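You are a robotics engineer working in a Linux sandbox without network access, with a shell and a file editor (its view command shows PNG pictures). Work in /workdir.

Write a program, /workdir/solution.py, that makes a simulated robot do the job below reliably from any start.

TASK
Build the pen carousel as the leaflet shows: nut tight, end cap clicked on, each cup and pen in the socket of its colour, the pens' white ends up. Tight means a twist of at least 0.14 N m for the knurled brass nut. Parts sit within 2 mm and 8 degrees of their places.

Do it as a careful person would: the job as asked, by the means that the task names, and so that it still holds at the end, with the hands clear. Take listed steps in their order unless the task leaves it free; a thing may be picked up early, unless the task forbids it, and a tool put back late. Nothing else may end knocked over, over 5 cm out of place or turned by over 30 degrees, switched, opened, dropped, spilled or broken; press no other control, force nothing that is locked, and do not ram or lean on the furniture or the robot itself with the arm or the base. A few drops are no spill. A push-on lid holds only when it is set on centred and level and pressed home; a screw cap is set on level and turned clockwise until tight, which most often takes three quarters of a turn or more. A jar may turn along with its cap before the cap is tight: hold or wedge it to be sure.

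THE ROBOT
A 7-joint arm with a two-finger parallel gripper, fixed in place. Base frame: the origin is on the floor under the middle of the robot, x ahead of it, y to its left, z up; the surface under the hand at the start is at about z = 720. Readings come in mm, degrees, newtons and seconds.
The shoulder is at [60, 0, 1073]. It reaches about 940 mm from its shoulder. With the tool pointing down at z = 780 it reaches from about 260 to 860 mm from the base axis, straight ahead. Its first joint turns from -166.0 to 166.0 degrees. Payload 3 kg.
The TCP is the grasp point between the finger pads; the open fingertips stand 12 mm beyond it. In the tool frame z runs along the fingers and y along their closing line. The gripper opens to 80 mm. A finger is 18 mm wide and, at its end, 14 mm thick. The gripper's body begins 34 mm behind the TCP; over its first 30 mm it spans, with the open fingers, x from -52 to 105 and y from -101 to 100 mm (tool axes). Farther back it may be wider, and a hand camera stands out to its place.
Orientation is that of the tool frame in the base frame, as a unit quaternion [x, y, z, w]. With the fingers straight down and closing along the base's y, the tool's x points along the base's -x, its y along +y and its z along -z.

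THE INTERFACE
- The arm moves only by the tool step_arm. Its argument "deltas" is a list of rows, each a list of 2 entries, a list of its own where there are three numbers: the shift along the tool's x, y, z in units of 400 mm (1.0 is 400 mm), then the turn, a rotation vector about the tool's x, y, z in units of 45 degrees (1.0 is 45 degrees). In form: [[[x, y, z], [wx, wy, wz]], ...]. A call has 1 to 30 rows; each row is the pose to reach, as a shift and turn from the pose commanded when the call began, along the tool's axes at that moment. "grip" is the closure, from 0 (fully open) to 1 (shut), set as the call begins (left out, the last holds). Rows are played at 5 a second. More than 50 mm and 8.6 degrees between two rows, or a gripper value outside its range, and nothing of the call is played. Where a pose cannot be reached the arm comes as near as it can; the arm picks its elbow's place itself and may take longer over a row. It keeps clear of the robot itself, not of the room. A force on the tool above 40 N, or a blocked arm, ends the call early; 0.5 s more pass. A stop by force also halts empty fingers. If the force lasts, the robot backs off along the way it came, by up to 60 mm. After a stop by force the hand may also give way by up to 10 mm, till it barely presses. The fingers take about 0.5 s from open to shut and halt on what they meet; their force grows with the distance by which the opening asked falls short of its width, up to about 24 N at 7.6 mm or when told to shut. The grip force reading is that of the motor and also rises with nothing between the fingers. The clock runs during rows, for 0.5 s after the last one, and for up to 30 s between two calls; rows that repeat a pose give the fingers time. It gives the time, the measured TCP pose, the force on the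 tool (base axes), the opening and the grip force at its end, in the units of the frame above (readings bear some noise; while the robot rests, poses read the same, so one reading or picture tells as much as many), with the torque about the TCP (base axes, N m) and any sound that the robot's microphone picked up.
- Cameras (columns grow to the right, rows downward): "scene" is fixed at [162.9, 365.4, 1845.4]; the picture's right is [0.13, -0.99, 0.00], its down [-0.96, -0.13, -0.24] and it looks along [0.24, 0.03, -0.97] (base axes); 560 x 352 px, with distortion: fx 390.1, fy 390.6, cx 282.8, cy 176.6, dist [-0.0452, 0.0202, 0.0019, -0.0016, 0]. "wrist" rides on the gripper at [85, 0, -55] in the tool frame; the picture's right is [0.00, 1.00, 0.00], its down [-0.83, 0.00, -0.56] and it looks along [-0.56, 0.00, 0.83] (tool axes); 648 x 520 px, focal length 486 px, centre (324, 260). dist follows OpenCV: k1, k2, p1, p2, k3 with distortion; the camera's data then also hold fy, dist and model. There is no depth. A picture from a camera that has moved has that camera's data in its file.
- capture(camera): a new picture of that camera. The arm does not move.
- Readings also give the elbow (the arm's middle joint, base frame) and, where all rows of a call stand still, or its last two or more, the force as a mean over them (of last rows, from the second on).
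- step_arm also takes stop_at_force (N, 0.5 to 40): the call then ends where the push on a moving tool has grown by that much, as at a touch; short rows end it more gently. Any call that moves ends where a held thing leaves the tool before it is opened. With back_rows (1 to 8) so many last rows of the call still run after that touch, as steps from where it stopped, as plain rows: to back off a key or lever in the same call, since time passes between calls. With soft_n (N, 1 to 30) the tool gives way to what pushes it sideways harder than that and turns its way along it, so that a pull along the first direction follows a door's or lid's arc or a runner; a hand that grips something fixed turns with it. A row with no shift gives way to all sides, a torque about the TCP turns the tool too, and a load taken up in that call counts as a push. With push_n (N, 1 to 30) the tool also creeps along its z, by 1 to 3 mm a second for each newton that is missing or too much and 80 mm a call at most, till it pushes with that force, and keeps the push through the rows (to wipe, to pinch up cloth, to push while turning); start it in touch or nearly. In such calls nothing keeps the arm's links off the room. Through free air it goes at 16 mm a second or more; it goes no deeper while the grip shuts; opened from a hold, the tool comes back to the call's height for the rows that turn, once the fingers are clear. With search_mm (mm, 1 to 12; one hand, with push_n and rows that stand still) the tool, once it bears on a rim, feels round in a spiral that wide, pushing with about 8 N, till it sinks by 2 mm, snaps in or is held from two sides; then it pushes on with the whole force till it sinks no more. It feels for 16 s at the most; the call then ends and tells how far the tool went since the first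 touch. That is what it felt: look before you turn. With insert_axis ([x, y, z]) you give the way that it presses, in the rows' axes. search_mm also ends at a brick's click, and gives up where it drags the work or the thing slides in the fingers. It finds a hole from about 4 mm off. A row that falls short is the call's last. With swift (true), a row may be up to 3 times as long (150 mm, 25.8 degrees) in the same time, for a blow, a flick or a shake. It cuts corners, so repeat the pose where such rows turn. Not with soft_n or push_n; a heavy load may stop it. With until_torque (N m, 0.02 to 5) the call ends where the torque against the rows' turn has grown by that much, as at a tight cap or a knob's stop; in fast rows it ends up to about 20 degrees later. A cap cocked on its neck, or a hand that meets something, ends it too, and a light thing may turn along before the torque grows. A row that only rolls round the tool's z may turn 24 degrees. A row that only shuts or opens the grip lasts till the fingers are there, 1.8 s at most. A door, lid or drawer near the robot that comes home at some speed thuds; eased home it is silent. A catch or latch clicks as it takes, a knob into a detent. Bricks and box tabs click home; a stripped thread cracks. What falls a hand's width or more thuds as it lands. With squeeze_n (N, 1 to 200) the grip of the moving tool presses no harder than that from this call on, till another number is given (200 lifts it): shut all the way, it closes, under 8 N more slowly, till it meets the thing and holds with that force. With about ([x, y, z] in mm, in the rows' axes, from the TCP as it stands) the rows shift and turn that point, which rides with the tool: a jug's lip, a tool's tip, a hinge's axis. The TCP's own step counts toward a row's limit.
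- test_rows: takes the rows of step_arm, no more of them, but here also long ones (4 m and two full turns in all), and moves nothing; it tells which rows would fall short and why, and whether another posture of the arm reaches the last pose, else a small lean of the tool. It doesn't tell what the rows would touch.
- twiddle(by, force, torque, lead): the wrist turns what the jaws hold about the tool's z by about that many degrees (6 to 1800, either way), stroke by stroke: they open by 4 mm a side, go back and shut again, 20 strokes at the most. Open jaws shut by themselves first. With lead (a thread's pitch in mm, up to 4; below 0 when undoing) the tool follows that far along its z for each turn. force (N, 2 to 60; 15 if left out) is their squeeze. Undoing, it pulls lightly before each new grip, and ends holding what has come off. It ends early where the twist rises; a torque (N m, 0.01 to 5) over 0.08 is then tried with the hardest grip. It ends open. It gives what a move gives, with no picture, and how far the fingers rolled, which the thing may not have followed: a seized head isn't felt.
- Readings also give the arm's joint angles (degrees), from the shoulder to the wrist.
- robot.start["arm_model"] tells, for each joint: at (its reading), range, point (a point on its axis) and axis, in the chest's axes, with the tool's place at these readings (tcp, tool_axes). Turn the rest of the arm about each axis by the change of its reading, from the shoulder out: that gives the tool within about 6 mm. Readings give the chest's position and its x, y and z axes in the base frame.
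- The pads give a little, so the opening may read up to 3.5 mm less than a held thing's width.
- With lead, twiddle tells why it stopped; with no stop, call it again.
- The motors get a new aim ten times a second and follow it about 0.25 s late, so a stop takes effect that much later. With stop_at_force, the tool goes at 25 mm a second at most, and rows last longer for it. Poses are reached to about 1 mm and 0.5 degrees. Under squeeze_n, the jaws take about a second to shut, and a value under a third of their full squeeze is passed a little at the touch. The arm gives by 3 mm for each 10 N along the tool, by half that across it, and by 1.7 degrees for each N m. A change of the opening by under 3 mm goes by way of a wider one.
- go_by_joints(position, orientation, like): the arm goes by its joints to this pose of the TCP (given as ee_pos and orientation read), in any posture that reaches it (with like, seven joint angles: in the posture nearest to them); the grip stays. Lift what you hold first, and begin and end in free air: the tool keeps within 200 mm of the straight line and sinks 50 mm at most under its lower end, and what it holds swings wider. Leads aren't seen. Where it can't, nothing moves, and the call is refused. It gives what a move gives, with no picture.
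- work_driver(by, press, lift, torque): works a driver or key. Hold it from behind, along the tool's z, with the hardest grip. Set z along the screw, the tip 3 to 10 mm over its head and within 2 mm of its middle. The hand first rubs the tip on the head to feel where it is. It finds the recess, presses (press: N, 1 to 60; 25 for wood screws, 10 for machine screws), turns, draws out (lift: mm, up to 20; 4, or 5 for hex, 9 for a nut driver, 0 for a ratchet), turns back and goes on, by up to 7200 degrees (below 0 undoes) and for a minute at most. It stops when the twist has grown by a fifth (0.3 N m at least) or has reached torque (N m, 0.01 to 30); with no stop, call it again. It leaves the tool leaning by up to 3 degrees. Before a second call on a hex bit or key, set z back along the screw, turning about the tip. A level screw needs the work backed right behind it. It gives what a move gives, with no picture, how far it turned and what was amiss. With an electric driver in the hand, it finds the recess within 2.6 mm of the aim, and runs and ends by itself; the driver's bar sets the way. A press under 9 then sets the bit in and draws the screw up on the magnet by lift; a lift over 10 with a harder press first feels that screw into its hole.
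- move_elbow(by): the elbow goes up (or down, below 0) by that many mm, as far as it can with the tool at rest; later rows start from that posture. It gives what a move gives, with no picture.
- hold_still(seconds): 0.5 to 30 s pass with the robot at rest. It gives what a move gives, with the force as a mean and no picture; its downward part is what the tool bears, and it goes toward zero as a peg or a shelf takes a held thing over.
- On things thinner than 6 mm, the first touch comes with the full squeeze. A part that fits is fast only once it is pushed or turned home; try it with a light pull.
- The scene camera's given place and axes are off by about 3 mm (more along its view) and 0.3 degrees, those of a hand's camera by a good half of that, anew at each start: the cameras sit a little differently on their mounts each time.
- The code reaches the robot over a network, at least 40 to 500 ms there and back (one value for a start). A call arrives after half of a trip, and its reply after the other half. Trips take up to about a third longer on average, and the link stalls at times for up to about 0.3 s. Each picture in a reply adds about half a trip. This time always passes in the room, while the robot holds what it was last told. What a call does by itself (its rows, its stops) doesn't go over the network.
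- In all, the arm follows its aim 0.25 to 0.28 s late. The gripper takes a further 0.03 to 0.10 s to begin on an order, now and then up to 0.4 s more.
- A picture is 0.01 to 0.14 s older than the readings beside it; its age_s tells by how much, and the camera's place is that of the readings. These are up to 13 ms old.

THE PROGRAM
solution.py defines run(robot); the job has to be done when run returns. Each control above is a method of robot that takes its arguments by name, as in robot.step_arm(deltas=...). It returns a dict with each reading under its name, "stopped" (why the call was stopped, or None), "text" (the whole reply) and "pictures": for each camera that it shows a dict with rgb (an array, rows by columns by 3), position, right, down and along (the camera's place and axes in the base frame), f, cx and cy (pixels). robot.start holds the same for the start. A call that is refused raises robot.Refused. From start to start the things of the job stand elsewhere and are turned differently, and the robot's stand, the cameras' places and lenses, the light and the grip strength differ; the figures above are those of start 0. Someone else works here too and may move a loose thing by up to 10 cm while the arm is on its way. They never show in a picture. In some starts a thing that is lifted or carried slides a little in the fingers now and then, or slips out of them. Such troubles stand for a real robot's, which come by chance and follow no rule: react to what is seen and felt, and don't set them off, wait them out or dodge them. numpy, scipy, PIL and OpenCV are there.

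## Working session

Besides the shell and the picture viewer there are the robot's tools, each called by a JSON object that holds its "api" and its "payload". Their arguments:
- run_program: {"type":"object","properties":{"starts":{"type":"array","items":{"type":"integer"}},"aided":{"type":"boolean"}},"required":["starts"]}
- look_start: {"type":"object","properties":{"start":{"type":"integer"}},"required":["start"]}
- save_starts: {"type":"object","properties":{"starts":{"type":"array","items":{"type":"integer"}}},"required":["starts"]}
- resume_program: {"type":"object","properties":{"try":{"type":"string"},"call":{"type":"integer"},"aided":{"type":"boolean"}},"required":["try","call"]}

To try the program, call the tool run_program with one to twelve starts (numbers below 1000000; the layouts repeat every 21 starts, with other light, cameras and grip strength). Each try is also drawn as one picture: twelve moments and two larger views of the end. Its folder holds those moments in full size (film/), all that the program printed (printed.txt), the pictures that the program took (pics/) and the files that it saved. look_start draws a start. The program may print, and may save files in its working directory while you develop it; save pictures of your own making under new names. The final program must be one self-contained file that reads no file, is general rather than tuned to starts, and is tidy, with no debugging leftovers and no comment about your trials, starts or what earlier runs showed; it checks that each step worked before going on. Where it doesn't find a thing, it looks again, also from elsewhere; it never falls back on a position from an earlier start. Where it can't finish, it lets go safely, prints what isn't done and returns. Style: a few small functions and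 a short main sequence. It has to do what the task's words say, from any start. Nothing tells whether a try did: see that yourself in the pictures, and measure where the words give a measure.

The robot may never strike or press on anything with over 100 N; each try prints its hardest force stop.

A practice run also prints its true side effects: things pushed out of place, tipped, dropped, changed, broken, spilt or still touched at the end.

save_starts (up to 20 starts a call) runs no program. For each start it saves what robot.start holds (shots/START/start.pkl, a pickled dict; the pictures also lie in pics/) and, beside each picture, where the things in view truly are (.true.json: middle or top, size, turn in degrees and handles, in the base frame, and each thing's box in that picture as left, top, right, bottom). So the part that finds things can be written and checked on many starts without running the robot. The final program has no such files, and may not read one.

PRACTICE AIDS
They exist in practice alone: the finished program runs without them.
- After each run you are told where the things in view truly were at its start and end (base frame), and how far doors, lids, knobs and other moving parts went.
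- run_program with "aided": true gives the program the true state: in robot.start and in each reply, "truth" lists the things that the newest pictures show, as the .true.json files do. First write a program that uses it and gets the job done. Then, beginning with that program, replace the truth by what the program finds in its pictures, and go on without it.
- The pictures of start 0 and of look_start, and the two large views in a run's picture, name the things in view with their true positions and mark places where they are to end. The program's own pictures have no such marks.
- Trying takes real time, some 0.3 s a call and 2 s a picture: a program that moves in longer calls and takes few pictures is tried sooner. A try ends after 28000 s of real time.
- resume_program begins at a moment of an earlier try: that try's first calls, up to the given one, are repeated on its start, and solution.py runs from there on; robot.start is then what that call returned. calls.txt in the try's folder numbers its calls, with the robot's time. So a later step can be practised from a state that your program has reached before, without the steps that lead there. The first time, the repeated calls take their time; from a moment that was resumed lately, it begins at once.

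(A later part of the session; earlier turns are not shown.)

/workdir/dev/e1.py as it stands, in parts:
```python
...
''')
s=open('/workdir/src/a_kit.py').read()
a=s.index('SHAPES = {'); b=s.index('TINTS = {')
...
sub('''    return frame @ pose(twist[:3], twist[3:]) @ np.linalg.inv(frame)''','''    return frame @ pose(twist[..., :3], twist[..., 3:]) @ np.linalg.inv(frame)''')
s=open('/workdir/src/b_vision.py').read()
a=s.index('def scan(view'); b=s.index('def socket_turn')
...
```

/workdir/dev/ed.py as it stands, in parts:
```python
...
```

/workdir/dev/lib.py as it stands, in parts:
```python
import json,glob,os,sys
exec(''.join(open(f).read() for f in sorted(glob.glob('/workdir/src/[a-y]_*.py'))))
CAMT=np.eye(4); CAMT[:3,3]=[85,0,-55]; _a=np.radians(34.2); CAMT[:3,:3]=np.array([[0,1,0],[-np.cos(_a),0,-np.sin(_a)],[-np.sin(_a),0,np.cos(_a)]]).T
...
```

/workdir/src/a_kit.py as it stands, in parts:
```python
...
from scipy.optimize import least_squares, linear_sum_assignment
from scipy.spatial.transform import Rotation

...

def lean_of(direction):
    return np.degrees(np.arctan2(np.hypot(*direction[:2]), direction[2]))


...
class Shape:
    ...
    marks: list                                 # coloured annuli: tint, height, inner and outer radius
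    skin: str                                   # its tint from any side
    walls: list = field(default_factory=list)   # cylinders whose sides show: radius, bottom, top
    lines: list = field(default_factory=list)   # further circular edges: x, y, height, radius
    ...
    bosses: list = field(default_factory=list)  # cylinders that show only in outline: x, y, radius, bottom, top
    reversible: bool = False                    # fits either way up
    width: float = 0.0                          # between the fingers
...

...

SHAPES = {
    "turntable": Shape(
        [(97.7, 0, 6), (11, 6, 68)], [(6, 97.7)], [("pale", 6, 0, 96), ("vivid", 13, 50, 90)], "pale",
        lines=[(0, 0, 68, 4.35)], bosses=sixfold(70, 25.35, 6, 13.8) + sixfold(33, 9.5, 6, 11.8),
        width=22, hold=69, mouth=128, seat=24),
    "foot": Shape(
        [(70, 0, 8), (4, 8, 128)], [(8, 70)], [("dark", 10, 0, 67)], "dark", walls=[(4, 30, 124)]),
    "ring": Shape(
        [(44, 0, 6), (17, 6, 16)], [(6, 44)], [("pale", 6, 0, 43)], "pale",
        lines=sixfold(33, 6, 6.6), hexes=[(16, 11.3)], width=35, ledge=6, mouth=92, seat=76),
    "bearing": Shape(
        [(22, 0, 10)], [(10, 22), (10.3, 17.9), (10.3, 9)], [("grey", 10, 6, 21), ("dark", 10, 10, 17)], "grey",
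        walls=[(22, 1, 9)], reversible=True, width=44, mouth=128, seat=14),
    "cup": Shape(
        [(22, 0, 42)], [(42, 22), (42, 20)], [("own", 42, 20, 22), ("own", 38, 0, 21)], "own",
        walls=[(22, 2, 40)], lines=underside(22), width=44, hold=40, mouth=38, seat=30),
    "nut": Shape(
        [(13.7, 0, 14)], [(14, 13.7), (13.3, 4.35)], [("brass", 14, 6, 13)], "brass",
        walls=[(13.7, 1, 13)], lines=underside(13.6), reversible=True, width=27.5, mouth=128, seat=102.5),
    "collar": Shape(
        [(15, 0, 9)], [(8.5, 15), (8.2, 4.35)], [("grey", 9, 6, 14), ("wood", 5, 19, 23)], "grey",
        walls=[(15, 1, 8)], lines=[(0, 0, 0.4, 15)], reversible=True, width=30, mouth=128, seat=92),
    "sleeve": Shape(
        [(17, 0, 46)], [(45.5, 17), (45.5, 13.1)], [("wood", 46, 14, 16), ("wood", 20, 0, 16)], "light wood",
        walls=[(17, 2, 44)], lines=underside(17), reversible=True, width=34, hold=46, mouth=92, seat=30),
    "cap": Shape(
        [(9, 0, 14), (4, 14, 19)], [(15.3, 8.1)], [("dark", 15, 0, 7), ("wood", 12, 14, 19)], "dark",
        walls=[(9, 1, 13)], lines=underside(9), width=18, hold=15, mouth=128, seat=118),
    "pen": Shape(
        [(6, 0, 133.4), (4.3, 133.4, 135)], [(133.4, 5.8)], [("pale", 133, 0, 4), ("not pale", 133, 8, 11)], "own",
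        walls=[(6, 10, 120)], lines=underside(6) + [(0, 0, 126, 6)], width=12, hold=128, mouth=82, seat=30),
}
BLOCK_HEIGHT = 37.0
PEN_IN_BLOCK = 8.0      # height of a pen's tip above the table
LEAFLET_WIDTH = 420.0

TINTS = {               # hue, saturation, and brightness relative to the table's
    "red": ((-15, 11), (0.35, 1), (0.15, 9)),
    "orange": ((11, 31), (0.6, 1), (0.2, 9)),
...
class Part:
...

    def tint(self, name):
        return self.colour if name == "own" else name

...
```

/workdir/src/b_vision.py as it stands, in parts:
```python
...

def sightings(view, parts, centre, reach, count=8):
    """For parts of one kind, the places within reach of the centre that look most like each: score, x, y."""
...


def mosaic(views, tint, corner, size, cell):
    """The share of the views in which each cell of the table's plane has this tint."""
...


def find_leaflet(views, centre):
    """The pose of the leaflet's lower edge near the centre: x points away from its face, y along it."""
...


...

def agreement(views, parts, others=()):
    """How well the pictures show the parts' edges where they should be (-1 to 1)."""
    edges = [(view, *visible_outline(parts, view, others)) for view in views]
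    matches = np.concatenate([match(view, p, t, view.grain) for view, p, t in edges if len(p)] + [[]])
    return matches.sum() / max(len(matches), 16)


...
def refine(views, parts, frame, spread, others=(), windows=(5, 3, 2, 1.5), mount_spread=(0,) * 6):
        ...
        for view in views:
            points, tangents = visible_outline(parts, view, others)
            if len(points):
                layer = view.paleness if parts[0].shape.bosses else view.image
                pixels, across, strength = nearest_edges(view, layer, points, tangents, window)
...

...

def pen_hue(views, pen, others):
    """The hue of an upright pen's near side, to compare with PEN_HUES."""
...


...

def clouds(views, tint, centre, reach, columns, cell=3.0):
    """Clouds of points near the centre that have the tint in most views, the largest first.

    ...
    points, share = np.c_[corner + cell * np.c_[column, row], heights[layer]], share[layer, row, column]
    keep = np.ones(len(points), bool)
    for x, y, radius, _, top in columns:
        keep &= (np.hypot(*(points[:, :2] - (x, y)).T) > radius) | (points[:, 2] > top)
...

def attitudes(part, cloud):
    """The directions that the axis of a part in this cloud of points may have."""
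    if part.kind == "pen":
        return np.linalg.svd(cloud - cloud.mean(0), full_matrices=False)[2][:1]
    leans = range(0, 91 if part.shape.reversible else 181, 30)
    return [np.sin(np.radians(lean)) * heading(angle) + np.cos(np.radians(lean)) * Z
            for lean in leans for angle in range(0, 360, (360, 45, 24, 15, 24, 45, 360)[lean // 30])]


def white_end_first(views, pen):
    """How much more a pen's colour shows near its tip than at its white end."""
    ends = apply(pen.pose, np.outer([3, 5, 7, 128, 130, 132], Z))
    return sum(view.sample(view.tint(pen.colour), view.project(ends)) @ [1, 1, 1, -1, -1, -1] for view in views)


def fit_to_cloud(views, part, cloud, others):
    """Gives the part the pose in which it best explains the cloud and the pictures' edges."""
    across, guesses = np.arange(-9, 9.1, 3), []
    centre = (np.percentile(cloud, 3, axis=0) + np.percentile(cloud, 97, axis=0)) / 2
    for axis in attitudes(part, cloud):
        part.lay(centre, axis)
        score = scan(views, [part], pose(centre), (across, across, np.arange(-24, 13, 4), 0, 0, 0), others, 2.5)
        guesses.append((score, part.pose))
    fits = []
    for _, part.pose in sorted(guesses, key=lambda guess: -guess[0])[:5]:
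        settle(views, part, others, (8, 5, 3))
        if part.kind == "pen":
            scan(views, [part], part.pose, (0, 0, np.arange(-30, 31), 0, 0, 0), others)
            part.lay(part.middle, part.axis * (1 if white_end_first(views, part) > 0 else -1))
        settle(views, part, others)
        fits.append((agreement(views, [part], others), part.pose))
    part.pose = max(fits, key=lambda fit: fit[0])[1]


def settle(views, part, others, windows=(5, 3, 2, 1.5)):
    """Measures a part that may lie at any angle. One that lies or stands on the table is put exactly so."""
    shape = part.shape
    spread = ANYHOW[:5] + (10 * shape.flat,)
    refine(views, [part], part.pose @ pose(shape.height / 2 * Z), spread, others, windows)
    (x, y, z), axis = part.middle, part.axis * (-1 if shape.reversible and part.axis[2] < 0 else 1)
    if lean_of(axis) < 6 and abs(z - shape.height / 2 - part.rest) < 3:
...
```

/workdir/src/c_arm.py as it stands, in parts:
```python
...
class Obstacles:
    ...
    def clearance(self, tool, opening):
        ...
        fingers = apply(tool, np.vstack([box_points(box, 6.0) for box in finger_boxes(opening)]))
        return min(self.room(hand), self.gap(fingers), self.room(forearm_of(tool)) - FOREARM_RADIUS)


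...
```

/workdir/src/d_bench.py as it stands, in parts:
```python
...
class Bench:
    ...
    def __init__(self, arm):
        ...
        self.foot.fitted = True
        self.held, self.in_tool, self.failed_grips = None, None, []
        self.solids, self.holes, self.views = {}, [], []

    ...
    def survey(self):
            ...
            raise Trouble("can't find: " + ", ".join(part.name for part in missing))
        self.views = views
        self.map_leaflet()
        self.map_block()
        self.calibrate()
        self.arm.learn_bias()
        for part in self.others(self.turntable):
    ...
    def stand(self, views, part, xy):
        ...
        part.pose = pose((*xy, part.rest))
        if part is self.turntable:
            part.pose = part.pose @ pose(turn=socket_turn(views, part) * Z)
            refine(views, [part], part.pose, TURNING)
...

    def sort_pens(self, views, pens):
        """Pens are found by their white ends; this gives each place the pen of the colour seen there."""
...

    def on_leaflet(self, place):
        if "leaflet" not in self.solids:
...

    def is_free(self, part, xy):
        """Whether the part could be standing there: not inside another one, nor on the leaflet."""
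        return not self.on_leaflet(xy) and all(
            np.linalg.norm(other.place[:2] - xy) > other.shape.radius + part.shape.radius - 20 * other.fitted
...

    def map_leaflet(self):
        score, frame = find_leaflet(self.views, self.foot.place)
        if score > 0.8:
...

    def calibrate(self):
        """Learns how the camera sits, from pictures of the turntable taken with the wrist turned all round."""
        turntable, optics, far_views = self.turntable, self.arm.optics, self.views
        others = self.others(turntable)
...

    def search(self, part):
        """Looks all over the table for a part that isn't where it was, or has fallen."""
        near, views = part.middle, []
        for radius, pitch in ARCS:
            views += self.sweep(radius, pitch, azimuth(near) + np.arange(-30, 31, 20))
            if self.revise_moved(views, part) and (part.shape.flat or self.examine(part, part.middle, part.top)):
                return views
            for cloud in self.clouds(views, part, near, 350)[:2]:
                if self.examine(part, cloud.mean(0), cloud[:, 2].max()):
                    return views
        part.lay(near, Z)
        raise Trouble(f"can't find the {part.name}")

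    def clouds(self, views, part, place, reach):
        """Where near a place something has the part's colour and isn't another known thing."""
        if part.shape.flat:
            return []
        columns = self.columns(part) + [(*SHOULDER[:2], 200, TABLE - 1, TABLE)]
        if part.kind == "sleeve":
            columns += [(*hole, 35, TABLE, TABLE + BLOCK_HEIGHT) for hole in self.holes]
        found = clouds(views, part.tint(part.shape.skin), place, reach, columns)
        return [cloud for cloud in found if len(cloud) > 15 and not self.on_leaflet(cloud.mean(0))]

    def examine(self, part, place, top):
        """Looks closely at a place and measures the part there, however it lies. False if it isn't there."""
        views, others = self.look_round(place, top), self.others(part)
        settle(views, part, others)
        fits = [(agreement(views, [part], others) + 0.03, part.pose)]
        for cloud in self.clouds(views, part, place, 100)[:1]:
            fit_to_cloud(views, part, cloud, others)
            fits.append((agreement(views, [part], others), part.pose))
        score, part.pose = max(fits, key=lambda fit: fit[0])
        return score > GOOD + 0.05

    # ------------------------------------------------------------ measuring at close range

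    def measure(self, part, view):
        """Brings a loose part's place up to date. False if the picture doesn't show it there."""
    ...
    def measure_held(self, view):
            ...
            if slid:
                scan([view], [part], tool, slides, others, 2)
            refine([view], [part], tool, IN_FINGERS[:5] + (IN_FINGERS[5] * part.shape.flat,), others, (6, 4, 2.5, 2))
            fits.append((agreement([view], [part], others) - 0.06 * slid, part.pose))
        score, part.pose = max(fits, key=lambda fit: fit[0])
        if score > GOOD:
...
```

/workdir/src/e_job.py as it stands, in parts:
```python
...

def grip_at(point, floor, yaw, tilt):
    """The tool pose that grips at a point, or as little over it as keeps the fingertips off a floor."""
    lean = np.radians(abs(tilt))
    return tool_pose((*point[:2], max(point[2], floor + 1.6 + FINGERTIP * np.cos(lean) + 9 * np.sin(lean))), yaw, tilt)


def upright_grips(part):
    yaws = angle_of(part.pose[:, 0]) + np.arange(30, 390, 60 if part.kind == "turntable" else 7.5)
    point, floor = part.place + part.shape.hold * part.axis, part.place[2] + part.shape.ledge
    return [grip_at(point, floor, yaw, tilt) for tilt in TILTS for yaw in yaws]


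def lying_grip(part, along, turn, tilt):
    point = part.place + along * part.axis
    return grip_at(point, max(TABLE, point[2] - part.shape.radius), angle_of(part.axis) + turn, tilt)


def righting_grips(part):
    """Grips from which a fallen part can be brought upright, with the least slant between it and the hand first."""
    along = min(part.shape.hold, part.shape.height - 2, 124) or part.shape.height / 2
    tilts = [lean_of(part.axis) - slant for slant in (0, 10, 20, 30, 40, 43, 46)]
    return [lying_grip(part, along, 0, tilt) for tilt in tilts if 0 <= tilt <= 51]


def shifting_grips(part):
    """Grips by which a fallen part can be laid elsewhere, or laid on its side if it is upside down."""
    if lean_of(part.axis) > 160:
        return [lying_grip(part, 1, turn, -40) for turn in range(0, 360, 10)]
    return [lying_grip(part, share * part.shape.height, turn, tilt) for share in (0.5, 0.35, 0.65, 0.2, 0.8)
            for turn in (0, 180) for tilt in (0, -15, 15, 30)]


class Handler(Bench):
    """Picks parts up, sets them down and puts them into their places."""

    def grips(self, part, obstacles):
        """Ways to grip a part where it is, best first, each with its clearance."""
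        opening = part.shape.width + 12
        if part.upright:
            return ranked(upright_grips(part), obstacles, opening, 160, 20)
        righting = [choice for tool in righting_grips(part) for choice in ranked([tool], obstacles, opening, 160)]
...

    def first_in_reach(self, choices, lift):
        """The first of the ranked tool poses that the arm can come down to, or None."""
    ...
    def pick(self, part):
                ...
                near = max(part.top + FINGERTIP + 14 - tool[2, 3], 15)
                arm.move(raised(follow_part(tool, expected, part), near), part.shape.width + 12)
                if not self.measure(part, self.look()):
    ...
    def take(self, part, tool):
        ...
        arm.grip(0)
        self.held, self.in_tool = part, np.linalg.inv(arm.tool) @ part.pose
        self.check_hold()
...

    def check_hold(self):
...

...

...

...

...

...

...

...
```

View /workdir/v/a.png

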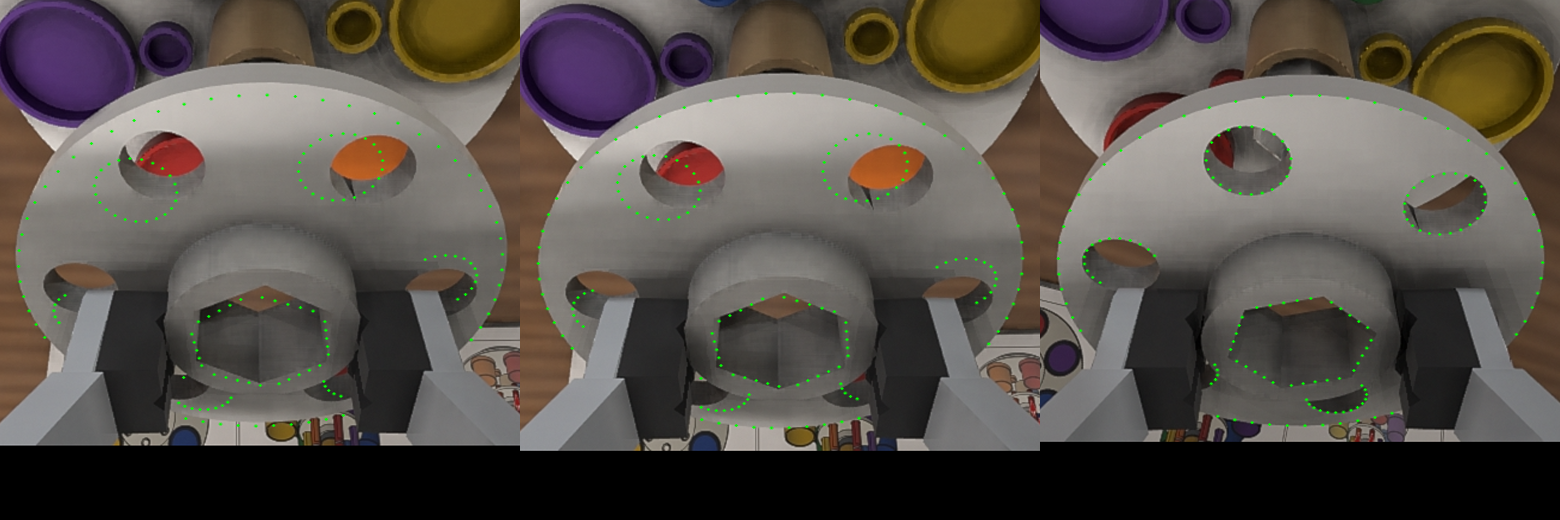

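```bash
cd /workdir && cp -r src src_018 && cd dev && python - <<'EOF'
from ed import sub
import re
def between(f,a,b,new):
    f='/workdir/src/'+f; s=open(f).read(); i=s.index(a); j=s.index(b,i) if b else len(s); open(f,'w').write(s[:i]+new+s[j:])
sub("from scipy.spatial.transform import","from scipy.spatial import ConvexHull\nfrom scipy.spatial.transform import")
between('a_kit.py','    skin: str ','    walls: list','')
sub('''    reversible: bool = False ''','''    skin: str = ""                              # its tint from any side, if that tells it from the rest
    leans: range = range(0, 181, 30)            # angles at which it may come to rest after a fall
    reversible: bool = False ''')
between('a_kit.py','SHAPES = {','BLOCK_HEIGHT =','''SHAPES = {
    "turntable": Shape(
        [(97.7, 0, 6), (11, 6, 68)], [(6, 97.7)], [("pale", 6, 0, 96), ("vivid", 13, 50, 90)],
        lines=[(0, 0, 68, 4.35)], bosses=sixfold(70, 25.35, 6, 13.8) + sixfold(33, 9.5, 6, 11.8),
        leans=range(0, 25, 6), width=22, hold=69, mouth=128, seat=24),
    "foot": Shape(
        [(70, 0, 8), (4, 8, 128)], [(8, 70)], [("dark", 10, 0, 67)], walls=[(4, 30, 124)]),
    "ring": Shape(
        [(44, 0, 6), (17, 6, 16)], [(6, 44)], [("pale", 6, 0, 43)],
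        lines=sixfold(33, 6, 6.6), hexes=[(16, 11.3)],
        leans=range(0, 41, 10), width=35, ledge=6, mouth=92, seat=76),
    "bearing": Shape(
        [(22, 0, 10)], [(10, 22), (10.3, 17.9), (10.3, 9)], [("grey", 10, 6, 21), ("dark", 10, 10, 17)],
        walls=[(22, 1, 9)], leans=range(0, 61, 15), reversible=True, width=44, mouth=128, seat=14),
    "cup": Shape(
        [(22, 0, 42)], [(42, 22), (42, 20)], [("own", 42, 20, 22), ("own", 38, 0, 21)],
        walls=[(22, 2, 40)], lines=underside(22), skin="own", width=44, hold=40, mouth=38, seat=30),
    "nut": Shape(
        [(13.7, 0, 14)], [(14, 13.7), (13.3, 4.35)], [("brass", 14, 6, 13)],
        walls=[(13.7, 1, 13)], lines=underside(13.6), skin="brass",
        leans=range(0, 91, 30), reversible=True, width=27.5, mouth=128, seat=102.5),
    "collar": Shape(
        [(15, 0, 9)], [(8.5, 15), (8.2, 4.35)], [("grey", 9, 6, 14), ("wood", 5, 19, 23)],
        walls=[(15, 1, 8)], lines=[(0, 0, 0.4, 15)],
        leans=range(0, 91, 18), reversible=True, width=30, mouth=128, seat=92),
    "sleeve": Shape(
        [(17, 0, 46)], [(45.5, 17), (45.5, 13.1)], [("wood", 46, 14, 16), ("wood", 20, 0, 16)],
        walls=[(17, 2, 44)], lines=underside(17), skin="light wood",
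        leans=range(0, 91, 30), reversible=True, width=34, hold=46, mouth=92, seat=30),
    "cap": Shape(
        [(9, 0, 14), (4, 14, 19)], [(15.3, 8.1)], [("dark", 15, 0, 7), ("wood", 12, 14, 19)],
        walls=[(9, 1, 13)], lines=underside(9), skin="dark", width=18, hold=15, mouth=128, seat=118),
    "pen": Shape(
        [(6, 0, 133.4), (4.3, 133.4, 135)], [(133.4, 5.8)], [("pale", 133, 0, 4), ("not pale", 133, 8, 11)],
        walls=[(6, 10, 120)], lines=underside(6) + [(0, 0, 126, 6)], skin="own", width=12, hold=128, mouth=82, seat=30),
}
PEN_BAND, PEN_END = 93.5, 126.0     # where a pen's silver band is, and where its white end begins
''')
sub('''def lean_of(direction):''','''def direction(lean, angle):
    return np.sin(np.radians(lean)) * heading(angle) + np.cos(np.radians(lean)) * Z


def lean_of(vector):''')
sub("np.arctan2(np.hypot(*direction[:2]), direction[2])","np.arctan2(np.hypot(*vector[:2]), vector[2])")

between('b_vision.py','def sightings(','def mosaic(','''def rims_showing(view, part, base, corner, size):
    """For each cell of a grid, how clearly the rims show of a part that stands there at this height."""
    return np.clip(np.mean([roundness(view, base + z, radius, corner, size) for z, radius in part.shape.rims], 0), 0, 1)


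def marks_showing(view, part, base, corner, size, marks):
    """The same for its coloured marks."""
    layers = [view.flatten(view.tint(part.tint(tint)), base + z, corner, (size, size), CELL) for tint, z, _, _ in marks]
    shares = [cv2.filter2D(layer, -1, annulus(*mark[2:])[0]) for layer, mark in zip(layers, marks)]
    return np.clip(shares, 0, 1).prod(0) ** (1 / len(marks))


def peaks(scores, corner, count):
    """The highest peaks of a grid: score, x, y."""
    found = []
    for _ in range(count):
        _, best, _, cell = cv2.minMaxLoc(scores)
        found.append((best, *(corner + CELL * np.array(cell))))
        cv2.circle(scores, cell, int(12 / CELL), 0, -1)
    return found


def sightings(view, parts, centre, reach):
    """For standing parts of one kind, the places within reach of the centre that look most like each."""
    shape, base = parts[0].shape, parts[0].rest
    half = int((reach + shape.radius + 12) / CELL)
    corner, size = np.asarray(centre[:2]) - half * CELL, 2 * half + 1
    rims = rims_showing(view, parts[0], base, corner, size)
    rims *= cv2.circle(np.zeros_like(rims), (half, half), int(reach / CELL), 1, -1)
    return {part: peaks(rims * marks_showing(view, part, base, corner, size, shape.marks), corner, 8) for part in parts}


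''')
sub('''def find_leaflet(''','''def find_table(views, centre):
    """The lines that bound the table top, each as its outward normal and its offset."""
    cell, size = 10.0, 201
    corner = centre[:2] - cell * (size // 2)
    labels = ndimage.label(ndimage.binary_opening(mosaic(views, "wood", corner, size, cell) > 0.5, iterations=2))[0]
    top = labels == np.bincount(labels[labels > 0]).argmax()
    return ConvexHull(corner + cell * np.argwhere(top)[:, ::-1]).equations


def find_leaflet(''')
sub('''def clouds(views, tint, centre, reach, columns, cell=3.0):''','''def perches(views, part, centre, reach):
    """Where the middle may be of a part that lies roughly level, be it on other things; the likeliest first."""
    marks = [mark for mark in part.shape.marks if mark[2] < part.shape.radius]
    half = int((reach + part.shape.radius) / CELL)
    corner, size, found = np.asarray(centre[:2]) - half * CELL, 2 * half + 1, []
    for base in TABLE + np.arange(0, 97, 6):
        scores = sum((rims_showing(view, part, base, corner, size) + 0.1)
                     * marks_showing(view, part, base, corner, size, marks) for view in views)
        found += [(*peak, base + part.shape.height / 2) for peak in peaks(scores, corner, 6)]
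    found = np.array(sorted(found, reverse=True))[:, 1:]
    return [p for i, p in enumerate(found) if np.all(np.linalg.norm((found[:i] - p)[:, :2], axis=1) > 20)]


def clouds(views, tint, centre, reach, columns, allowed, cell=3.0):''')
sub('''"""Clouds of points near the centre that have''','''"""Clouds of allowed points near the centre that have''')
sub("    keep = np.ones(len(points), bool)\n","    keep = allowed(points)\n")
between('b_vision.py','def attitudes(',None,'''def attitudes(part, cloud):
    """The directions that the axis of a part in this cloud of points may have."""
    if part.kind == "pen":
        return np.linalg.svd(cloud - cloud.mean(0), full_matrices=False)[2][:1]
    leans = part.shape.leans
    return [direction(lean, angle) for lean in leans
            for angle in np.linspace(0, 360, int(1 + 500 * np.sin(np.radians(lean)) / leans.step), endpoint=False)]


def fit_to_cloud(views, part, cloud, others):
    """Gives the part the pose near a cloud of points that best explains the pictures' edges."""
    across, guesses = np.arange(-12, 12.1, 3), []
    centre = (np.percentile(cloud, 3, axis=0) + np.percentile(cloud, 97, axis=0)) / 2
    for axis in attitudes(part, cloud):
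        part.lay(centre, axis)
        score = scan(views, [part], pose(centre), (across, across, np.arange(-24, 13, 4), 0, 0, 0), others, 2.5)
        guesses.append((score, part.pose))
    fits = []
    for _, part.pose in sorted(guesses, key=lambda guess: -guess[0])[:4]:
        fits.append((settle(views, part, others), part.pose))
    return max(fits, key=lambda fit: fit[0])


def align_pen(views, pen):
    """Slides and flips a pen along its axis till its colour and its white end lie on those in the pictures."""
    shifts, own = np.arange(-120.0, 121), np.arange(pen.shape.height + 1)
    points = pen.middle + np.outer(shifts, pen.axis)
    colour, white = (sum(view.sample(view.tint(tint), view.project(points)) for view in views)
                     for tint in (pen.colour, "grey"))
    coloured = (own < PEN_END) & (abs(own - PEN_BAND) > 2)
    scores = [np.correlate(colour - 0.3 * colour.max(), coloured[::way]) + np.correlate(white, ~coloured[::way])
              for way in (1, -1)]
    flipped, first = np.unravel_index(np.argmax(scores), np.shape(scores))
    pen.lay(points[first] + pen.shape.height / 2 * pen.axis, pen.axis * (-1 if flipped else 1))


def orient(views, part, others):
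    """Finds what a part's outline leaves open: how the turntable or the ring is turned, or which way a pen points."""
    if part.kind == "turntable":
        part.pose = part.pose @ pose(turn=socket_turn(views, part, others) * Z)
    if part.kind == "ring":
        scan(views, [part], part.pose, (0, 0, 0, 0, 0, np.arange(-30, 30, 2)), others, 2)
    if part.kind == "pen":
        align_pen(views, part)
        scan(views, [part], part.pose, (0, 0, np.arange(-5, 6), 0, 0, 0), others)


def settle(views, part, others):
    """Measures a part that may lie at any angle, and returns its agreement with the pictures.

    One that lies or stands on the table is put exactly so.
    """
    shape = part.shape
    to_middle, spread = pose(shape.height / 2 * Z), ANYHOW[:5] + (10 * shape.flat,)
    refine(views, [part], part.pose @ to_middle, spread, others, (8, 5, 3))
    orient(views, part, others)
    refine(views, [part], part.pose @ to_middle, spread, others)
    (x, y, z), axis = part.middle, part.axis * (-1 if shape.reversible and part.axis[2] < 0 else 1)
    if lean_of(axis) < 6 and abs(z - shape.height / 2 - part.rest) < 2:
        part.pose = pose((x, y, part.rest), angle_of(part.pose[:, 0]) * Z)
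    elif abs(axis[2]) * shape.height < 5 and abs(z - shape.radius - TABLE) < 2.5:
        part.lay((x, y, TABLE + shape.radius), axis * (1, 1, 0))
    elif not shape.flat:
        part.lay((x, y, z), axis)
    return agreement(views, [part], others, 50)
''')
sub("def agreement(views, parts, others=()):","def agreement(views, parts, others=(), least=16):")
sub('''    """How well the pictures show the parts' edges where they should be (-1 to 1)."""''','''    """How well the pictures show the parts' edges where they should be (-1 to 1), less if few points are in view."""''')
sub("return matches.sum() / max(len(matches), 16)","return matches.sum() / max(len(matches), least)")

# bench
sub("self.solids, self.holes, self.views = {}, [], []","self.solids, self.holes, self.edges = {}, [], np.array([(0, 0, -np.inf)])")
sub('''        self.views = views
        self.map_leaflet()
        self.map_block()
        self.calibrate()
''','''        self.edges = find_table(views, self.foot.place)
        self.map_leaflet(views)
        self.map_block()
        self.calibrate(views)
''')
sub('''    def map_leaflet(self):
        score, frame = find_leaflet(self.views, self.foot.place)''','''    def map_leaflet(self, views):
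        score, frame = find_leaflet(views, self.foot.place)''')
sub("def calibrate(self):","def calibrate(self, far_views):")
sub("turntable, optics, far_views = self.turntable, self.arm.optics, self.views","turntable, optics = self.turntable, self.arm.optics")
between('d_bench.py','        if part is self.turntable:\n            part.pose = part.pose @ pose(turn=socket_turn(views, part)','    def sort_pens','''        if part.shape.flat:
            orient(views, part, self.others(part) if part is self.ring else ())
        if part is self.turntable:
            refine(views, [part], part.pose, TURNING)

''')
between('d_bench.py','    def on_leaflet(','    def is_free(','''    def inland(self, points):
        """How far the points are from the table's edges; 0 for those off it or behind the leaflet."""
        points = np.atleast_2d(points)[:, :2]
        distance = -(points @ self.edges[:, :2].T + self.edges[:, 2]).max(1)
        if "leaflet" in self.solids:
            frame = self.solids["leaflet"][0]
            behind, along = ((points - frame[:2, 3]) @ frame[:2, :2]).T
            distance[(behind > 0) & (abs(along) < LEAFLET_WIDTH / 2)] = 0
        return np.maximum(distance, 0)

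''')
sub('''        """Whether the part could be standing there: not inside another one, nor on the leaflet."""
        return not self.on_leaflet(xy) and all(''','''        """Whether the part could be standing there: on the table, and not inside another one."""
        return self.inland(xy)[0] > 0 and all(''')
between('d_bench.py','    def search(self, part):','    # ------------------------------------------------------------ measuring at close','''    def search(self, part):
        """Looks all over the table for a part that isn't where it was, or has fallen."""
        last, near, views = part.pose, part.middle, []
        for reach, (radius, pitch) in zip((200, 350, 500), ARCS):
            views += self.sweep(radius, pitch, azimuth(near) + np.linspace(-0.15, 0.15, int(reach / 50)) * reach)
            if self.revise_moved(views, part) and (part.fitted or self.examine(part)):
                return views
            for score, part.pose in [] if part.fitted else self.guesses(views, part, near, reach)[:2]:
                if score > 0.25 and self.examine(part):
                    return views
            part.pose = last
        raise Trouble(f"can't find the {part.name}")

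    def guesses(self, views, part, place, reach):
        """Poses that a part may have come to near a place, each with its agreement, the best first."""
        found, others = [], self.others(part)
        if part.kind not in ("cup", "pen"):
            found += [spot[None] for spot in perches(views, part, place, reach) if self.inland(spot)[0]][:3]
        if part.shape.skin:
            columns = self.columns(part)
            if part.kind == "sleeve":
                columns += [(*hole, 35, TABLE, TABLE + BLOCK_HEIGHT) for hole in self.holes]
            found += [cloud for cloud in clouds(views, part.tint(part.shape.skin), place, reach, columns,
                                                lambda points: self.inland(points) > 0.7 * (points[:, 2] - TABLE))
                      if len(cloud) > 15][:3]
        return sorted((fit_to_cloud(views, part, cloud, others) for cloud in found), key=lambda fit: -fit[0])

    def examine(self, part):
        """Looks closely at where a part should be and measures it, however it lies. False if it isn't there."""
        place, views = part.middle, self.look_round(part.middle, part.top)
        fits = [(settle(views, part, self.others(part)) + 0.03, part.pose)]
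        if fits[0][0] < 0.8:
            fits += self.guesses(views, part, place, 100)
        score, part.pose = max(fits, key=lambda fit: fit[0])
        return score > GOOD + 0.05

''')
sub('''                scan([view], [part], tool, slides, others, 2)
''','''                scan([view], [part], tool, slides, others, 2)
                if part is self.ring:
                    orient([view], part, others)
''')
sub("seated = self.examine(part, part.middle, part.top) and","seated = self.examine(part) and")
EOF
cat > t16.py <<'EOF'
from lib import *
import time
def stage(r,a,b):
    ks=[k for k in sorted(r.files) if a<k<=b]; job,_=r.at(ks[0]); views=[r.at(k)[1] for k in ks]
    for v in views: v.optics=views[0].optics
    sv=[r.at(k)[1] for k in sorted(r.files)[:12]]
    for v in sv: v.optics=views[0].optics
    job.edges=find_table(sv,job.foot.place); return job,views
def true_after(r,name,b):
    for k in sorted(r.S):
        if k>=b and name in r.S[k].get('truth',{}): o=r.S[k]['truth'][name]; return o['centre'],o['tilt']
if __name__=='__main__':
  for run,name,a,b in (('018_start10','bearing',79,90),('018_start11','turntable',184,193),('018_start12','yellow cup',325,334),('018_start12','green cup',392,402),('018_start13','yellow pen',340,349),('018_start13','yellow pen',349,363),('018_start13','green pen',579,589),('018_start13','purple pen',699,709),('018_start13','purple pen',709,724),('018_start13','red pen',220,233),('018_start13','orange pen',285,298)):
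    r=Run(run); job,views=stage(r,a,b); part=[p for p in job.parts if p.name==name][0]; t=time.time()
    print(run,name,len(views),'true',true_after(r,name,b))
    for s,part.pose in job.guesses(views,part,part.middle,200): print('    %.2f'%s,part.middle.round(1),part.axis.round(2),'%.0f'%lean_of(part.axis))
    print('    %.0fs'%(time.time()-t))
EOF
OMP_NUM_THREADS=1 python t16.py
```

```text
018_start10 bearing 4 true ([351.0, 460.0, 729.0], 11)
    0.96 [350.5 460.1 728.3] [-0.   -0.19  0.98] 11
    0.54 [477.1 423.  719. ] [0.67 0.7  0.25] 75
    0.51 [521.3 471.3 729.8] [0.55 0.72 0.42] 65
    71s
018_start11 turntable 4 true ([509.0, 329.0, 767.0], 8)
    0.88 [509.  330.6 766.9] [-0.01  0.14  0.99] 8
    0.11 [511.3 293.1 819.7] [ 0.32 -0.26  0.91] 24
    136s
018_start12 yellow cup 4 true ([454.0, 444.0, 776.0], 18)
    0.89 [454.6 443.3 777.4] [0.04 0.3  0.95] 18
    14s
018_start12 green cup 4 true ([647.0, 449.0, 742.0], 90)
    0.65 [639.4 442.1 759.6] [0.59 0.61 0.53] 58
    12s
018_start13 yellow pen 4 true ([526.0, 153.0, 726.0], 90)
    0.68 [526.5 153.4 726. ] [ 0.98 -0.19  0.  ] 90
    2s
018_start13 yellow pen 4 true ([526.0, 153.0, 726.0], 90)
    0.73 [526.2 153.7 726. ] [ 0.98 -0.19  0.  ] 90
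    2s
018_start13 green pen 4 true ([359.0, 135.0, 726.0], 90)
    0.54 [355.7 132.1 731.3] [ 0.35 -0.92 -0.15] 99
    2s
018_start13 purple pen 4 true None
    0.67 [692.6 234.7 761. ] [ 0.92 -0.4  -0.  ] 90
    0.25 [560.2 443.2 898.6] [-0.32 -0.46  0.83] 34
    3s
018_start13 purple pen 4 true None
    0.65 [692.2 234.8 762. ] [ 0.92 -0.4   0.  ] 90
    2s
018_start13 red pen 4 true ([703.0, 185.0, 795.0], 0)
    0.64 [703.6 184.9 788. ] [-0.  0.  1.] 0
    2s
018_start13 orange pen 4 true ([603.0, 218.0, 787.0], 0)
    0.65 [603.9 217.8 780.1] [0. 0. 1.] 0
    2s
```

```bash
cd /workdir/dev && python - <<'EOF'
from ed import sub
sub('''    points = pen.middle + np.outer(shifts, pen.axis)
    colour, white = (sum(view.sample(view.tint(tint), view.project(points)) for view in views)
                     for tint in (pen.colour, "grey"))
''','''    points, colour, white = pen.middle + np.outer(shifts, pen.axis), 0, 0
    for view in views:
        front = np.cross(pen.axis, np.cross(view.camera[:3, 3] - pen.middle, pen.axis))
        pixels = view.project(points + pen.shape.radius * front / np.linalg.norm(front))
        colour += view.sample(view.tint(pen.colour), pixels)
        white += view.sample(view.tint("grey"), pixels)
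''')
sub("(0, 0, np.arange(-5, 6), 0, 0, 0), others)","(0, 0, np.arange(-6, 7), 0, 0, 0), others)")
EOF
cat > t17.py <<'EOF'
from t16 import *
import cProfile,pstats
for run,name,a,b in (('018_start13','red pen',220,233),('018_start13','orange pen',285,298),('018_start13','green pen',579,589),('018_start13','green pen',589,603),('018_start11','turntable',184,193),):
    r=Run(run); job,views=stage(r,a,b); part=[p for p in job.parts if p.name==name][0]; t=time.time()
    pr=cProfile.Profile(); pr.enable()
    for s,part.pose in job.guesses(views,part,part.middle,200): print(name,'    %.2f'%s,part.middle.round(1),part.axis.round(2),'%.0f'%lean_of(part.axis))
    pr.disable()
pstats.Stats(pr).sort_stats('cumtime').print_stats(18)
EOF
OMP_NUM_THREADS=1 python t17.py | cut -c1-150 | grep -v '^$'
```

```text
red pen     0.77 [703.6 184.9 795.5] [0. 0. 1.] 0
orange pen     0.76 [603.9 217.9 788. ] [0. 0. 1.] 0
green pen     0.54 [355.7 132.2 731.3] [ 0.35 -0.92 -0.16] 99
green pen     0.72 [359.3 134.6 726. ] [ 0.39 -0.92  0.  ] 90
turntable     0.88 [509.  330.6 766.9] [-0.01  0.14  0.99] 8
turntable     0.11 [511.3 293.1 819.7] [ 0.32 -0.26  0.91] 24
         4156710 function calls (4126832 primitive calls) in 108.153 seconds
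   Ordered by: cumulative time
   List reduced from 396 to 18 due to restriction <18>
   ncalls  tottime  percall  cumtime  percall filename:lineno(function)
        1    0.000    0.000  108.151  108.151 <string>:1230(guesses)
  29252/2    0.091    0.000   95.399   47.700 {built-in method builtins.sorted}
        3    0.000    0.000   95.399   31.800 <string>:1242(<genexpr>)
        2    0.004    0.002   95.399   47.699 <string>:705(fit_to_cloud)
      176   12.969    0.074   85.379    0.485 <string>:607(scan)
      736    3.983    0.005   58.370    0.079 <string>:541(match)
      960    9.130    0.010   51.362    0.054 <string>:533(normals)
    15064   17.591    0.001   37.152    0.002 <string>:315(project)
    34128   18.698    0.001   18.752    0.001 <string>:34(apply)
      960    0.110    0.000   13.590    0.014 <string>:510(visible_outline)
        1    0.003    0.003   12.752   12.752 <string>:654(perches)
       17    0.010    0.001   12.731    0.749 {built-in method builtins.sum}
       85    0.015    0.000   12.721    0.150 <string>:660(<genexpr>)
     1952    4.416    0.002   12.195    0.006 <string>:253(unobstructed)
   142167   11.948    0.000   11.948    0.000 {method 'reduce' of 'numpy.ufunc' objects}
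        8    0.001    0.000    9.964    1.246 <string>:746(settle)
       68    0.004    0.000    9.634    0.142 <string>:406(rims_showing)
       68    0.084    0.001    9.570    0.141 <string>:398(roundness)
```

```bash
cd /workdir/dev && cat >> ed.py <<'EOF'
def between(f,a,b,new):
    f='/workdir/src/'+f; s=open(f).read(); assert s.count(a)==1,(a,s.count(a)); i=s.index(a); j=s.index(b,i) if b else len(s); open(f,'w').write(s[:i]+new+s[j:])
EOF
python - <<'EOF'
from ed import sub,between
sub('''        points, tangents = visible_outline(parts, view, others)
        if len(points):
            layer = cv2.GaussianBlur(''','''        points, tangents = (edge[::len(edge) // 90 + 1] for edge in visible_outline(parts, view, others))
        if len(points):
            layer = cv2.GaussianBlur(''')
sub('''    def tint(self, name):
        return self.colour if''','''    def span(self, tool):
        """Its width between the fingers of a hand in this pose."""
        return self.shape.height if abs(self.axis @ tool[:3, 1]) > 0.7 else self.shape.width

    def tint(self, name):
        return self.colour if''')
sub('''        return min(self.room(hand), self.gap(fingers), self.room(forearm_of(tool)) - FOREARM_RADIUS)
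''','''        if fingers[:, 2].min() < TABLE + 1:
            return 0.0
        return min(self.room(hand), self.gap(fingers), self.room(forearm_of(tool)) - FOREARM_RADIUS)
''')
between('e_job.py','def grip_at(','    def first_in_reach(','''def grip_at(point, floor, yaw, tilt):
    """The tool pose that grips at a point, or as little over it as keeps the fingertips off a floor."""
    lean = np.radians(abs(tilt))
    return tool_pose((*point[:2], max(point[2], floor + 1.6 + FINGERTIP * np.cos(lean) + 10 * np.sin(lean))), yaw, tilt)


def top_grips(part):
    """Grips over the top of a part that is more or less upright. One that sits on something may be gripped higher."""
    shape, yaws = part.shape, np.arange(30, 390, 60 if part.kind == "turntable" else 7.5)
    tools = [part.pose @ grip_at(shape.hold * Z, shape.ledge, yaw, tilt) for tilt in TILTS for yaw in yaws]
    return [raised(tool, by) for tool in tools for by in ((0,) if part.standing else (0, 3)) if abs(tool[2, 1]) < 0.21]


def lying_grip(part, along, turn, tilt, higher=0.0):
    point = part.place + along * part.axis + higher * Z
    return grip_at(point, max(TABLE, point[2] - part.shape.radius), angle_of(part.axis) + turn, tilt)


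def righting_grips(part):
    """Grips from which a fallen part can be brought upright, with the least slant between it and the hand first."""
    along = min(part.shape.hold, part.shape.height - 2, 124) or part.shape.height / 2
    tilts = [lean_of(part.axis) - slant for slant in (0, 10, 20, 30, 40, 43, 46)]
    return [lying_grip(part, along, 0, tilt) for tilt in tilts if -20 <= tilt <= 51]


def shifting_grips(part):
    """Grips by which a fallen part can be laid elsewhere, or laid on its side if it is upside down."""
    shape = part.shape
    if lean_of(part.axis) > 160:
        return [lying_grip(part, 1, turn, -40) for turn in range(0, 360, 10)]
    sides = [lying_grip(part, share * shape.height, turn, tilt) for share in (0.5, 0.35, 0.65, 0.2, 0.8, 0.08, 0.92)
             for turn in (0, 180) for tilt in (0, -15, 15, 30)]
    ends = [lying_grip(part, shape.height / 2, turn, tilt, shape.radius / 2)
            for turn in (90, -90) for tilt in (0, -15, 15, 30)]
    return sides + ends * (part.kind in ("cup", "sleeve") and abs(part.axis[2]) < 0.2)


def as_gripped(part, tool):
    """A part's pose in the tool's frame once the pads have centred it and set it square to themselves."""
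    in_tool = np.linalg.inv(tool) @ part.pose
    by_ends = abs(in_tool[1, 2]) > 0.7
    square = in_tool[:3, 2] * ((0, 1, 0) if by_ends else (1, 0, 1))
    in_tool = pose(turn=np.degrees(np.cross(in_tool[:3, 2], square / np.linalg.norm(square)))) @ in_tool
    in_tool[1, 3] -= apply(in_tool, part.shape.height / 2 * Z)[1]
    if by_ends or part.shape.flat:
        return in_tool
    return in_tool @ pose(turn=(angle_of(in_tool[1, :3]) - 90) * Z)


class Handler(Bench):
    """Picks parts up, sets them down and puts them into their places."""

    def grips(self, part, obstacles):
        """Ways to grip a part where it is, best first, each with its clearance."""
        if lean_of(part.axis) < 25 or part.shape.flat:
            return ranked(top_grips(part), obstacles, part.shape.width + 12, 160, 20)
        opening = max(part.span(tool) for tool in shifting_grips(part)) + 12
        righting = [choice for tool in righting_grips(part) for choice in ranked([tool], obstacles, opening, 160)]
        return ([choice for choice in righting if choice[0] > 3]
                + ranked(shifting_grips(part), obstacles, opening, 160, 45))

''')
sub("near), part.shape.width + 12)","near), part.span(tool) + 12)")
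between('e_job.py','        self.held, self.in_tool = part, np.linalg.inv(arm.tool) @ part.pose','    def check_hold','''        self.held, self.in_tool = part, as_gripped(part, arm.tool)
        self.span = part.span(tool)
        self.check_hold()

    def holds(self):
        return self.held and abs(self.arm.opening - self.span) < 4.5

''')
sub("self.held, self.in_tool, self.failed_grips = None, None, []","self.held, self.in_tool, self.span, self.failed_grips = None, None, 0.0, []")
sub("self.arm.grip(part.shape.width + 10)","self.arm.grip(self.span + 10)")
between('e_job.py','    def free_spots(self):','    def lower_to(','''    def free_spots(self):
        """Places on the table in easy reach, the nearest first."""
        spots = np.array([SHOULDER + out * heading(angle) for out in range(380, 701, 25) for angle in range(-60, 130, 3)])
        spots = spots[self.inland(spots) > 50, :2]
        return sorted(spots, key=lambda spot: np.linalg.norm(spot - self.arm.position[:2]))

    def has_room(self, model, room):
        """Whether a part could rest so with this much room to the table's edge, the carousel and everything else."""
        radius, height = 0.8 * model.shape.radius, model.shape.height
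        points = apply(model.pose, box_points(((-radius, -radius, 0), (radius, radius, height)), 20))
        points[:, 2] = TABLE
        columns = self.columns() + [(*self.foot.place[:2], 155, TABLE, TABLE + 1)]
        return min(Obstacles(columns, list(self.solids.values())).gap(points), self.inland(points).min()) > room

    def standing_rests(self):
        """Groups of poses in which the held part can stand: on the table, or for a pen in its block."""
        part = self.held
        if part.kind == "pen":
            spots = [hole for hole in self.holes if all(np.hypot(*(q.place[:2] - hole)) > 15 for q in self.others(part))]
        else:
            spots = [spot for spot in self.free_spots() if self.has_room(Part(part.kind, pose=pose((*spot, TABLE))), 55)]
        for spot in spots[:60]:
            yield [pose((*spot, part.rest), turn * Z) for turn in range(0, 360, 15)]

    def lying_rests(self):
        """Groups of poses in which the held part can lie so that it can be brought upright from there."""
        model, obstacles = Part(self.held.kind), self.obstacles()
        for spot in self.free_spots():
            for roll in (90, 60, 120, 30, 150, 0, -30, -60, 180):
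                model.lay((*spot, TABLE + model.shape.radius), heading(azimuth(np.r_[spot, 0]) + roll))
                if self.has_room(model, 35) and any(
                        gap > 5 for gap, _ in ranked(righting_grips(model), obstacles, model.shape.width + 12, 160)):
                    yield [model.pose, model.pose @ pose(turn=180 * Z)]

    def put_down(self):
        """Leaves the held part on a free spot: upright if the grip allows, or else on its side."""
        part, arm, obstacles = self.held, self.arm, self.obstacles()
        for rests in itertools.chain(self.standing_rests(), self.lying_rests()):
            tools = [rest @ np.linalg.inv(self.in_tool) for rest in rests]
            choices = ranked([off_table(tool) for tool in tools], obstacles, self.span + 10, 160, roll_of(arm.aim))
            tool = self.first_in_reach([choice for choice in choices if choice[0] > 2.5], 160)
            if tool is not None and self.lower_to(tool):
                self.let_go()
                part.pose = min(rests, key=lambda rest: np.linalg.norm(rest - part.pose))
                return arm.rise_to(max(TABLE + 175, part.top + 50))
        raise Trouble("no free spot to put it down")

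''')
sub('''def top_grips(part):''','''def off_table(tool):
    """The tool pose, raised if need be so that the fingertips stay off the table."""
    lowest = min(apply(tool, box_points(box))[:, 2].min() for box in finger_boxes(40))
    return raised(tool, max(0, TABLE + 1.2 - lowest))


def top_grips(part):''')
sub("ranked(tools, obstacles, part.shape.width + 10, clear - short","ranked(tools, obstacles, self.span + 10, clear - short")
sub("def attempt(self, step, part, tries=6):","def attempt(self, step, part, tries=8):")
sub('''        seated = agreement(views, [part], others) > GOOD and self.is_seated(part)
''','''        seated = agreement(views, [part], others) > GOOD and self.is_seated(part)
        if part.kind == "pen":
            seated = seated and white_end_shows(views, part)
''')
sub('''def pen_hue(views''','''def white_end_shows(views, pen):
    end = apply(pen.pose, [(0, 0, pen.shape.height)])
    return any(view.sample(view.tint("grey"), view.project(end))[0] > 0.5 for view in views)


def pen_hue(views''')
EOF
cat > t18.py <<'EOF'
from t16 import *
# white end statistics on fitted pens
for name in ('017_start5','017_start7','017_start8','018_start13'):
    r=Run(name); out=[]
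    for k in sorted(r.files)[-30:]:
        S=r.S[k]
        if S['held']: continue
        j,v=r.at(k)
        for p in j.of_kind('pen'):
            e=apply(p.pose,[(0,0,135)])
            if p.fitted and v.shows(e)[0]: out.append(v.sample(v.hsv[1],v.project(e))[0])
    print(name,len(out),np.percentile(out,[0,50,90,100]).round(2))
r=Run('018_start12'); job,views=stage(r,417,444); part=[p for p in job.parts if p.name=='green cup'][0]
print([(round(c,1),round(roll_of(t)),round(lean_of(-t[:3,2])),part.span(t)) for c,t in job.grips(part,job.obstacles(part))][:8])
EOF
OMP_NUM_THREADS=1 python t18.py
```

```text
017_start5 44 [0.07 0.1  0.11 0.12]
017_start7 43 [0.08 0.09 0.1  0.11]
017_start8 45 [0.07 0.1  0.11 0.12]
018_start13 32 [0.05 0.07 0.08 0.08]Traceback (most recent call last):
  File "/workdir/dev/t18.py", line 14, in <module>
    print([(round(c,1),round(roll_of(t)),round(lean_of(-t[:3,2])),part.span(t)) for c,t in job.grips(part,job.obstacles(part))][:8])
                                                                                           ~~~~~~~~~^^^^^^^^^^^^^^^^^^^^^^^^^^
  File "<string>", line 1411, in grips
  File "<string>", line 1389, in shifting_grips
TypeError: can't multiply sequence by non-int of type 'numpy.bool'
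```

```bash
cd /workdir/dev && python - <<'EOF'
from ed import sub,between
between('e_job.py','    sides = [lying_grip(part, share','def as_gripped','''    return [lying_grip(part, share * shape.height, turn, tilt) for share in (0.5, 0.35, 0.65, 0.2, 0.8, 0.08, 0.92)
            for turn in (0, 180) for tilt in (0, -15, 15, 30)]


def end_grips(part):
    """Grips by the two ends, for a cup or the sleeve on its side."""
    if part.kind not in ("cup", "sleeve") or abs(part.axis[2]) > 0.2:
        return []
    return [lying_grip(part, part.shape.height / 2, turn, tilt, part.shape.radius / 2)
            for turn in (90, -90) for tilt in (0, -15, 15, 30)]


''')
between('e_job.py','        if lean_of(part.axis) < 25 or part.shape.flat:','    def first_in_reach(','''        opening = part.shape.width + 12
        if lean_of(part.axis) < 25 or part.shape.flat:
            return ranked(top_grips(part), obstacles, opening, 160, 20)
        righting = [choice for tool in righting_grips(part) for choice in ranked([tool], obstacles, opening, 160)]
        return ([choice for choice in righting if choice[0] > 3]
                + ranked(shifting_grips(part), obstacles, opening, 160, 45)
                + ranked(end_grips(part), obstacles, part.shape.height + 12, 160, 45))

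''')
EOF
cat > t18.py <<'EOF'
from t16 import *
r=Run('018_start12'); job,views=stage(r,417,444); part=[p for p in job.parts if p.name=='green cup'][0]
print([(round(c,1),round(roll_of(t)),round(lean_of(-t[:3,2])),part.span(t)) for c,t in job.grips(part,job.obstacles(part)) if c>1][:8])
for run,n,name in (('018_start13',610,'green pen'),('018_start13',730,'purple pen'),('018_start12',430,'green cup')):
    r=Run(run); job,views=stage(r,n,n+20); part=[p for p in job.parts if p.name==name][0]
    if 'green pen'==name: part.lay((359,135,726),-part.axis)
    ch=[c for c in job.grips(part,job.obstacles(part)) if c[0]>1.5]
    print(name,len(ch),[(round(c,1),round(roll_of(t)),round(lean_of(-t[:3,2]))) for c,t in ch[:3]])
    if not ch: continue
    tool=ch[0][1]; job.held=part; job.in_tool=as_gripped(part,tool); job.span=part.span(tool); job.arm.position=tool[:3,3]; t=time.time(); obst=job.obstacles()
    for i,rests in enumerate(itertools.chain(job.standing_rests(),job.lying_rests())):
        c=[c for c in ranked([off_table(q@np.linalg.inv(job.in_tool)) for q in rests],obst,job.span+10,160) if c[0]>2.5]
        if c: print('  ',i,rests[0][:3,3].round(),rests[0][:3,2].round(2),round(c[0][0],1),c[0][1][:3,3].round(1),round(roll_of(c[0][1])),'%.1fs'%(time.time()-t)); break
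    else: print('none',time.time()-t)
EOF
OMP_NUM_THREADS=1 python t18.py
```

```text
[(np.float64(9.0), 9, 0, 42), (np.float64(17.4), 189, 15, 42)]
green pen 48 [(np.float64(3.6), -81, 50), (np.float64(7.2), -81, 47), (np.float64(10.8), -81, 44)]
   0 [704. 184. 728.] [0. 0. 1.] 12.2 [698.2 174.6 852. ] 45 0.2s
purple pen 11 [(np.float64(14.6), 132, 0), (np.float64(15.2), 132, 15), (np.float64(12.1), -48, 15)]
   6 [609.  30. 726.] [ 0.45 -0.89  0.  ] 35.6 [665.  -81.  733.9] -55 3.6s
green cup 2 [(np.float64(9.0), 9, 0), (np.float64(17.4), 189, 15)]
   60 [418. 578. 742.] [-0.87  0.5   0.  ] 37.0 [400.  588.9 753. ] 0 3.8s
```

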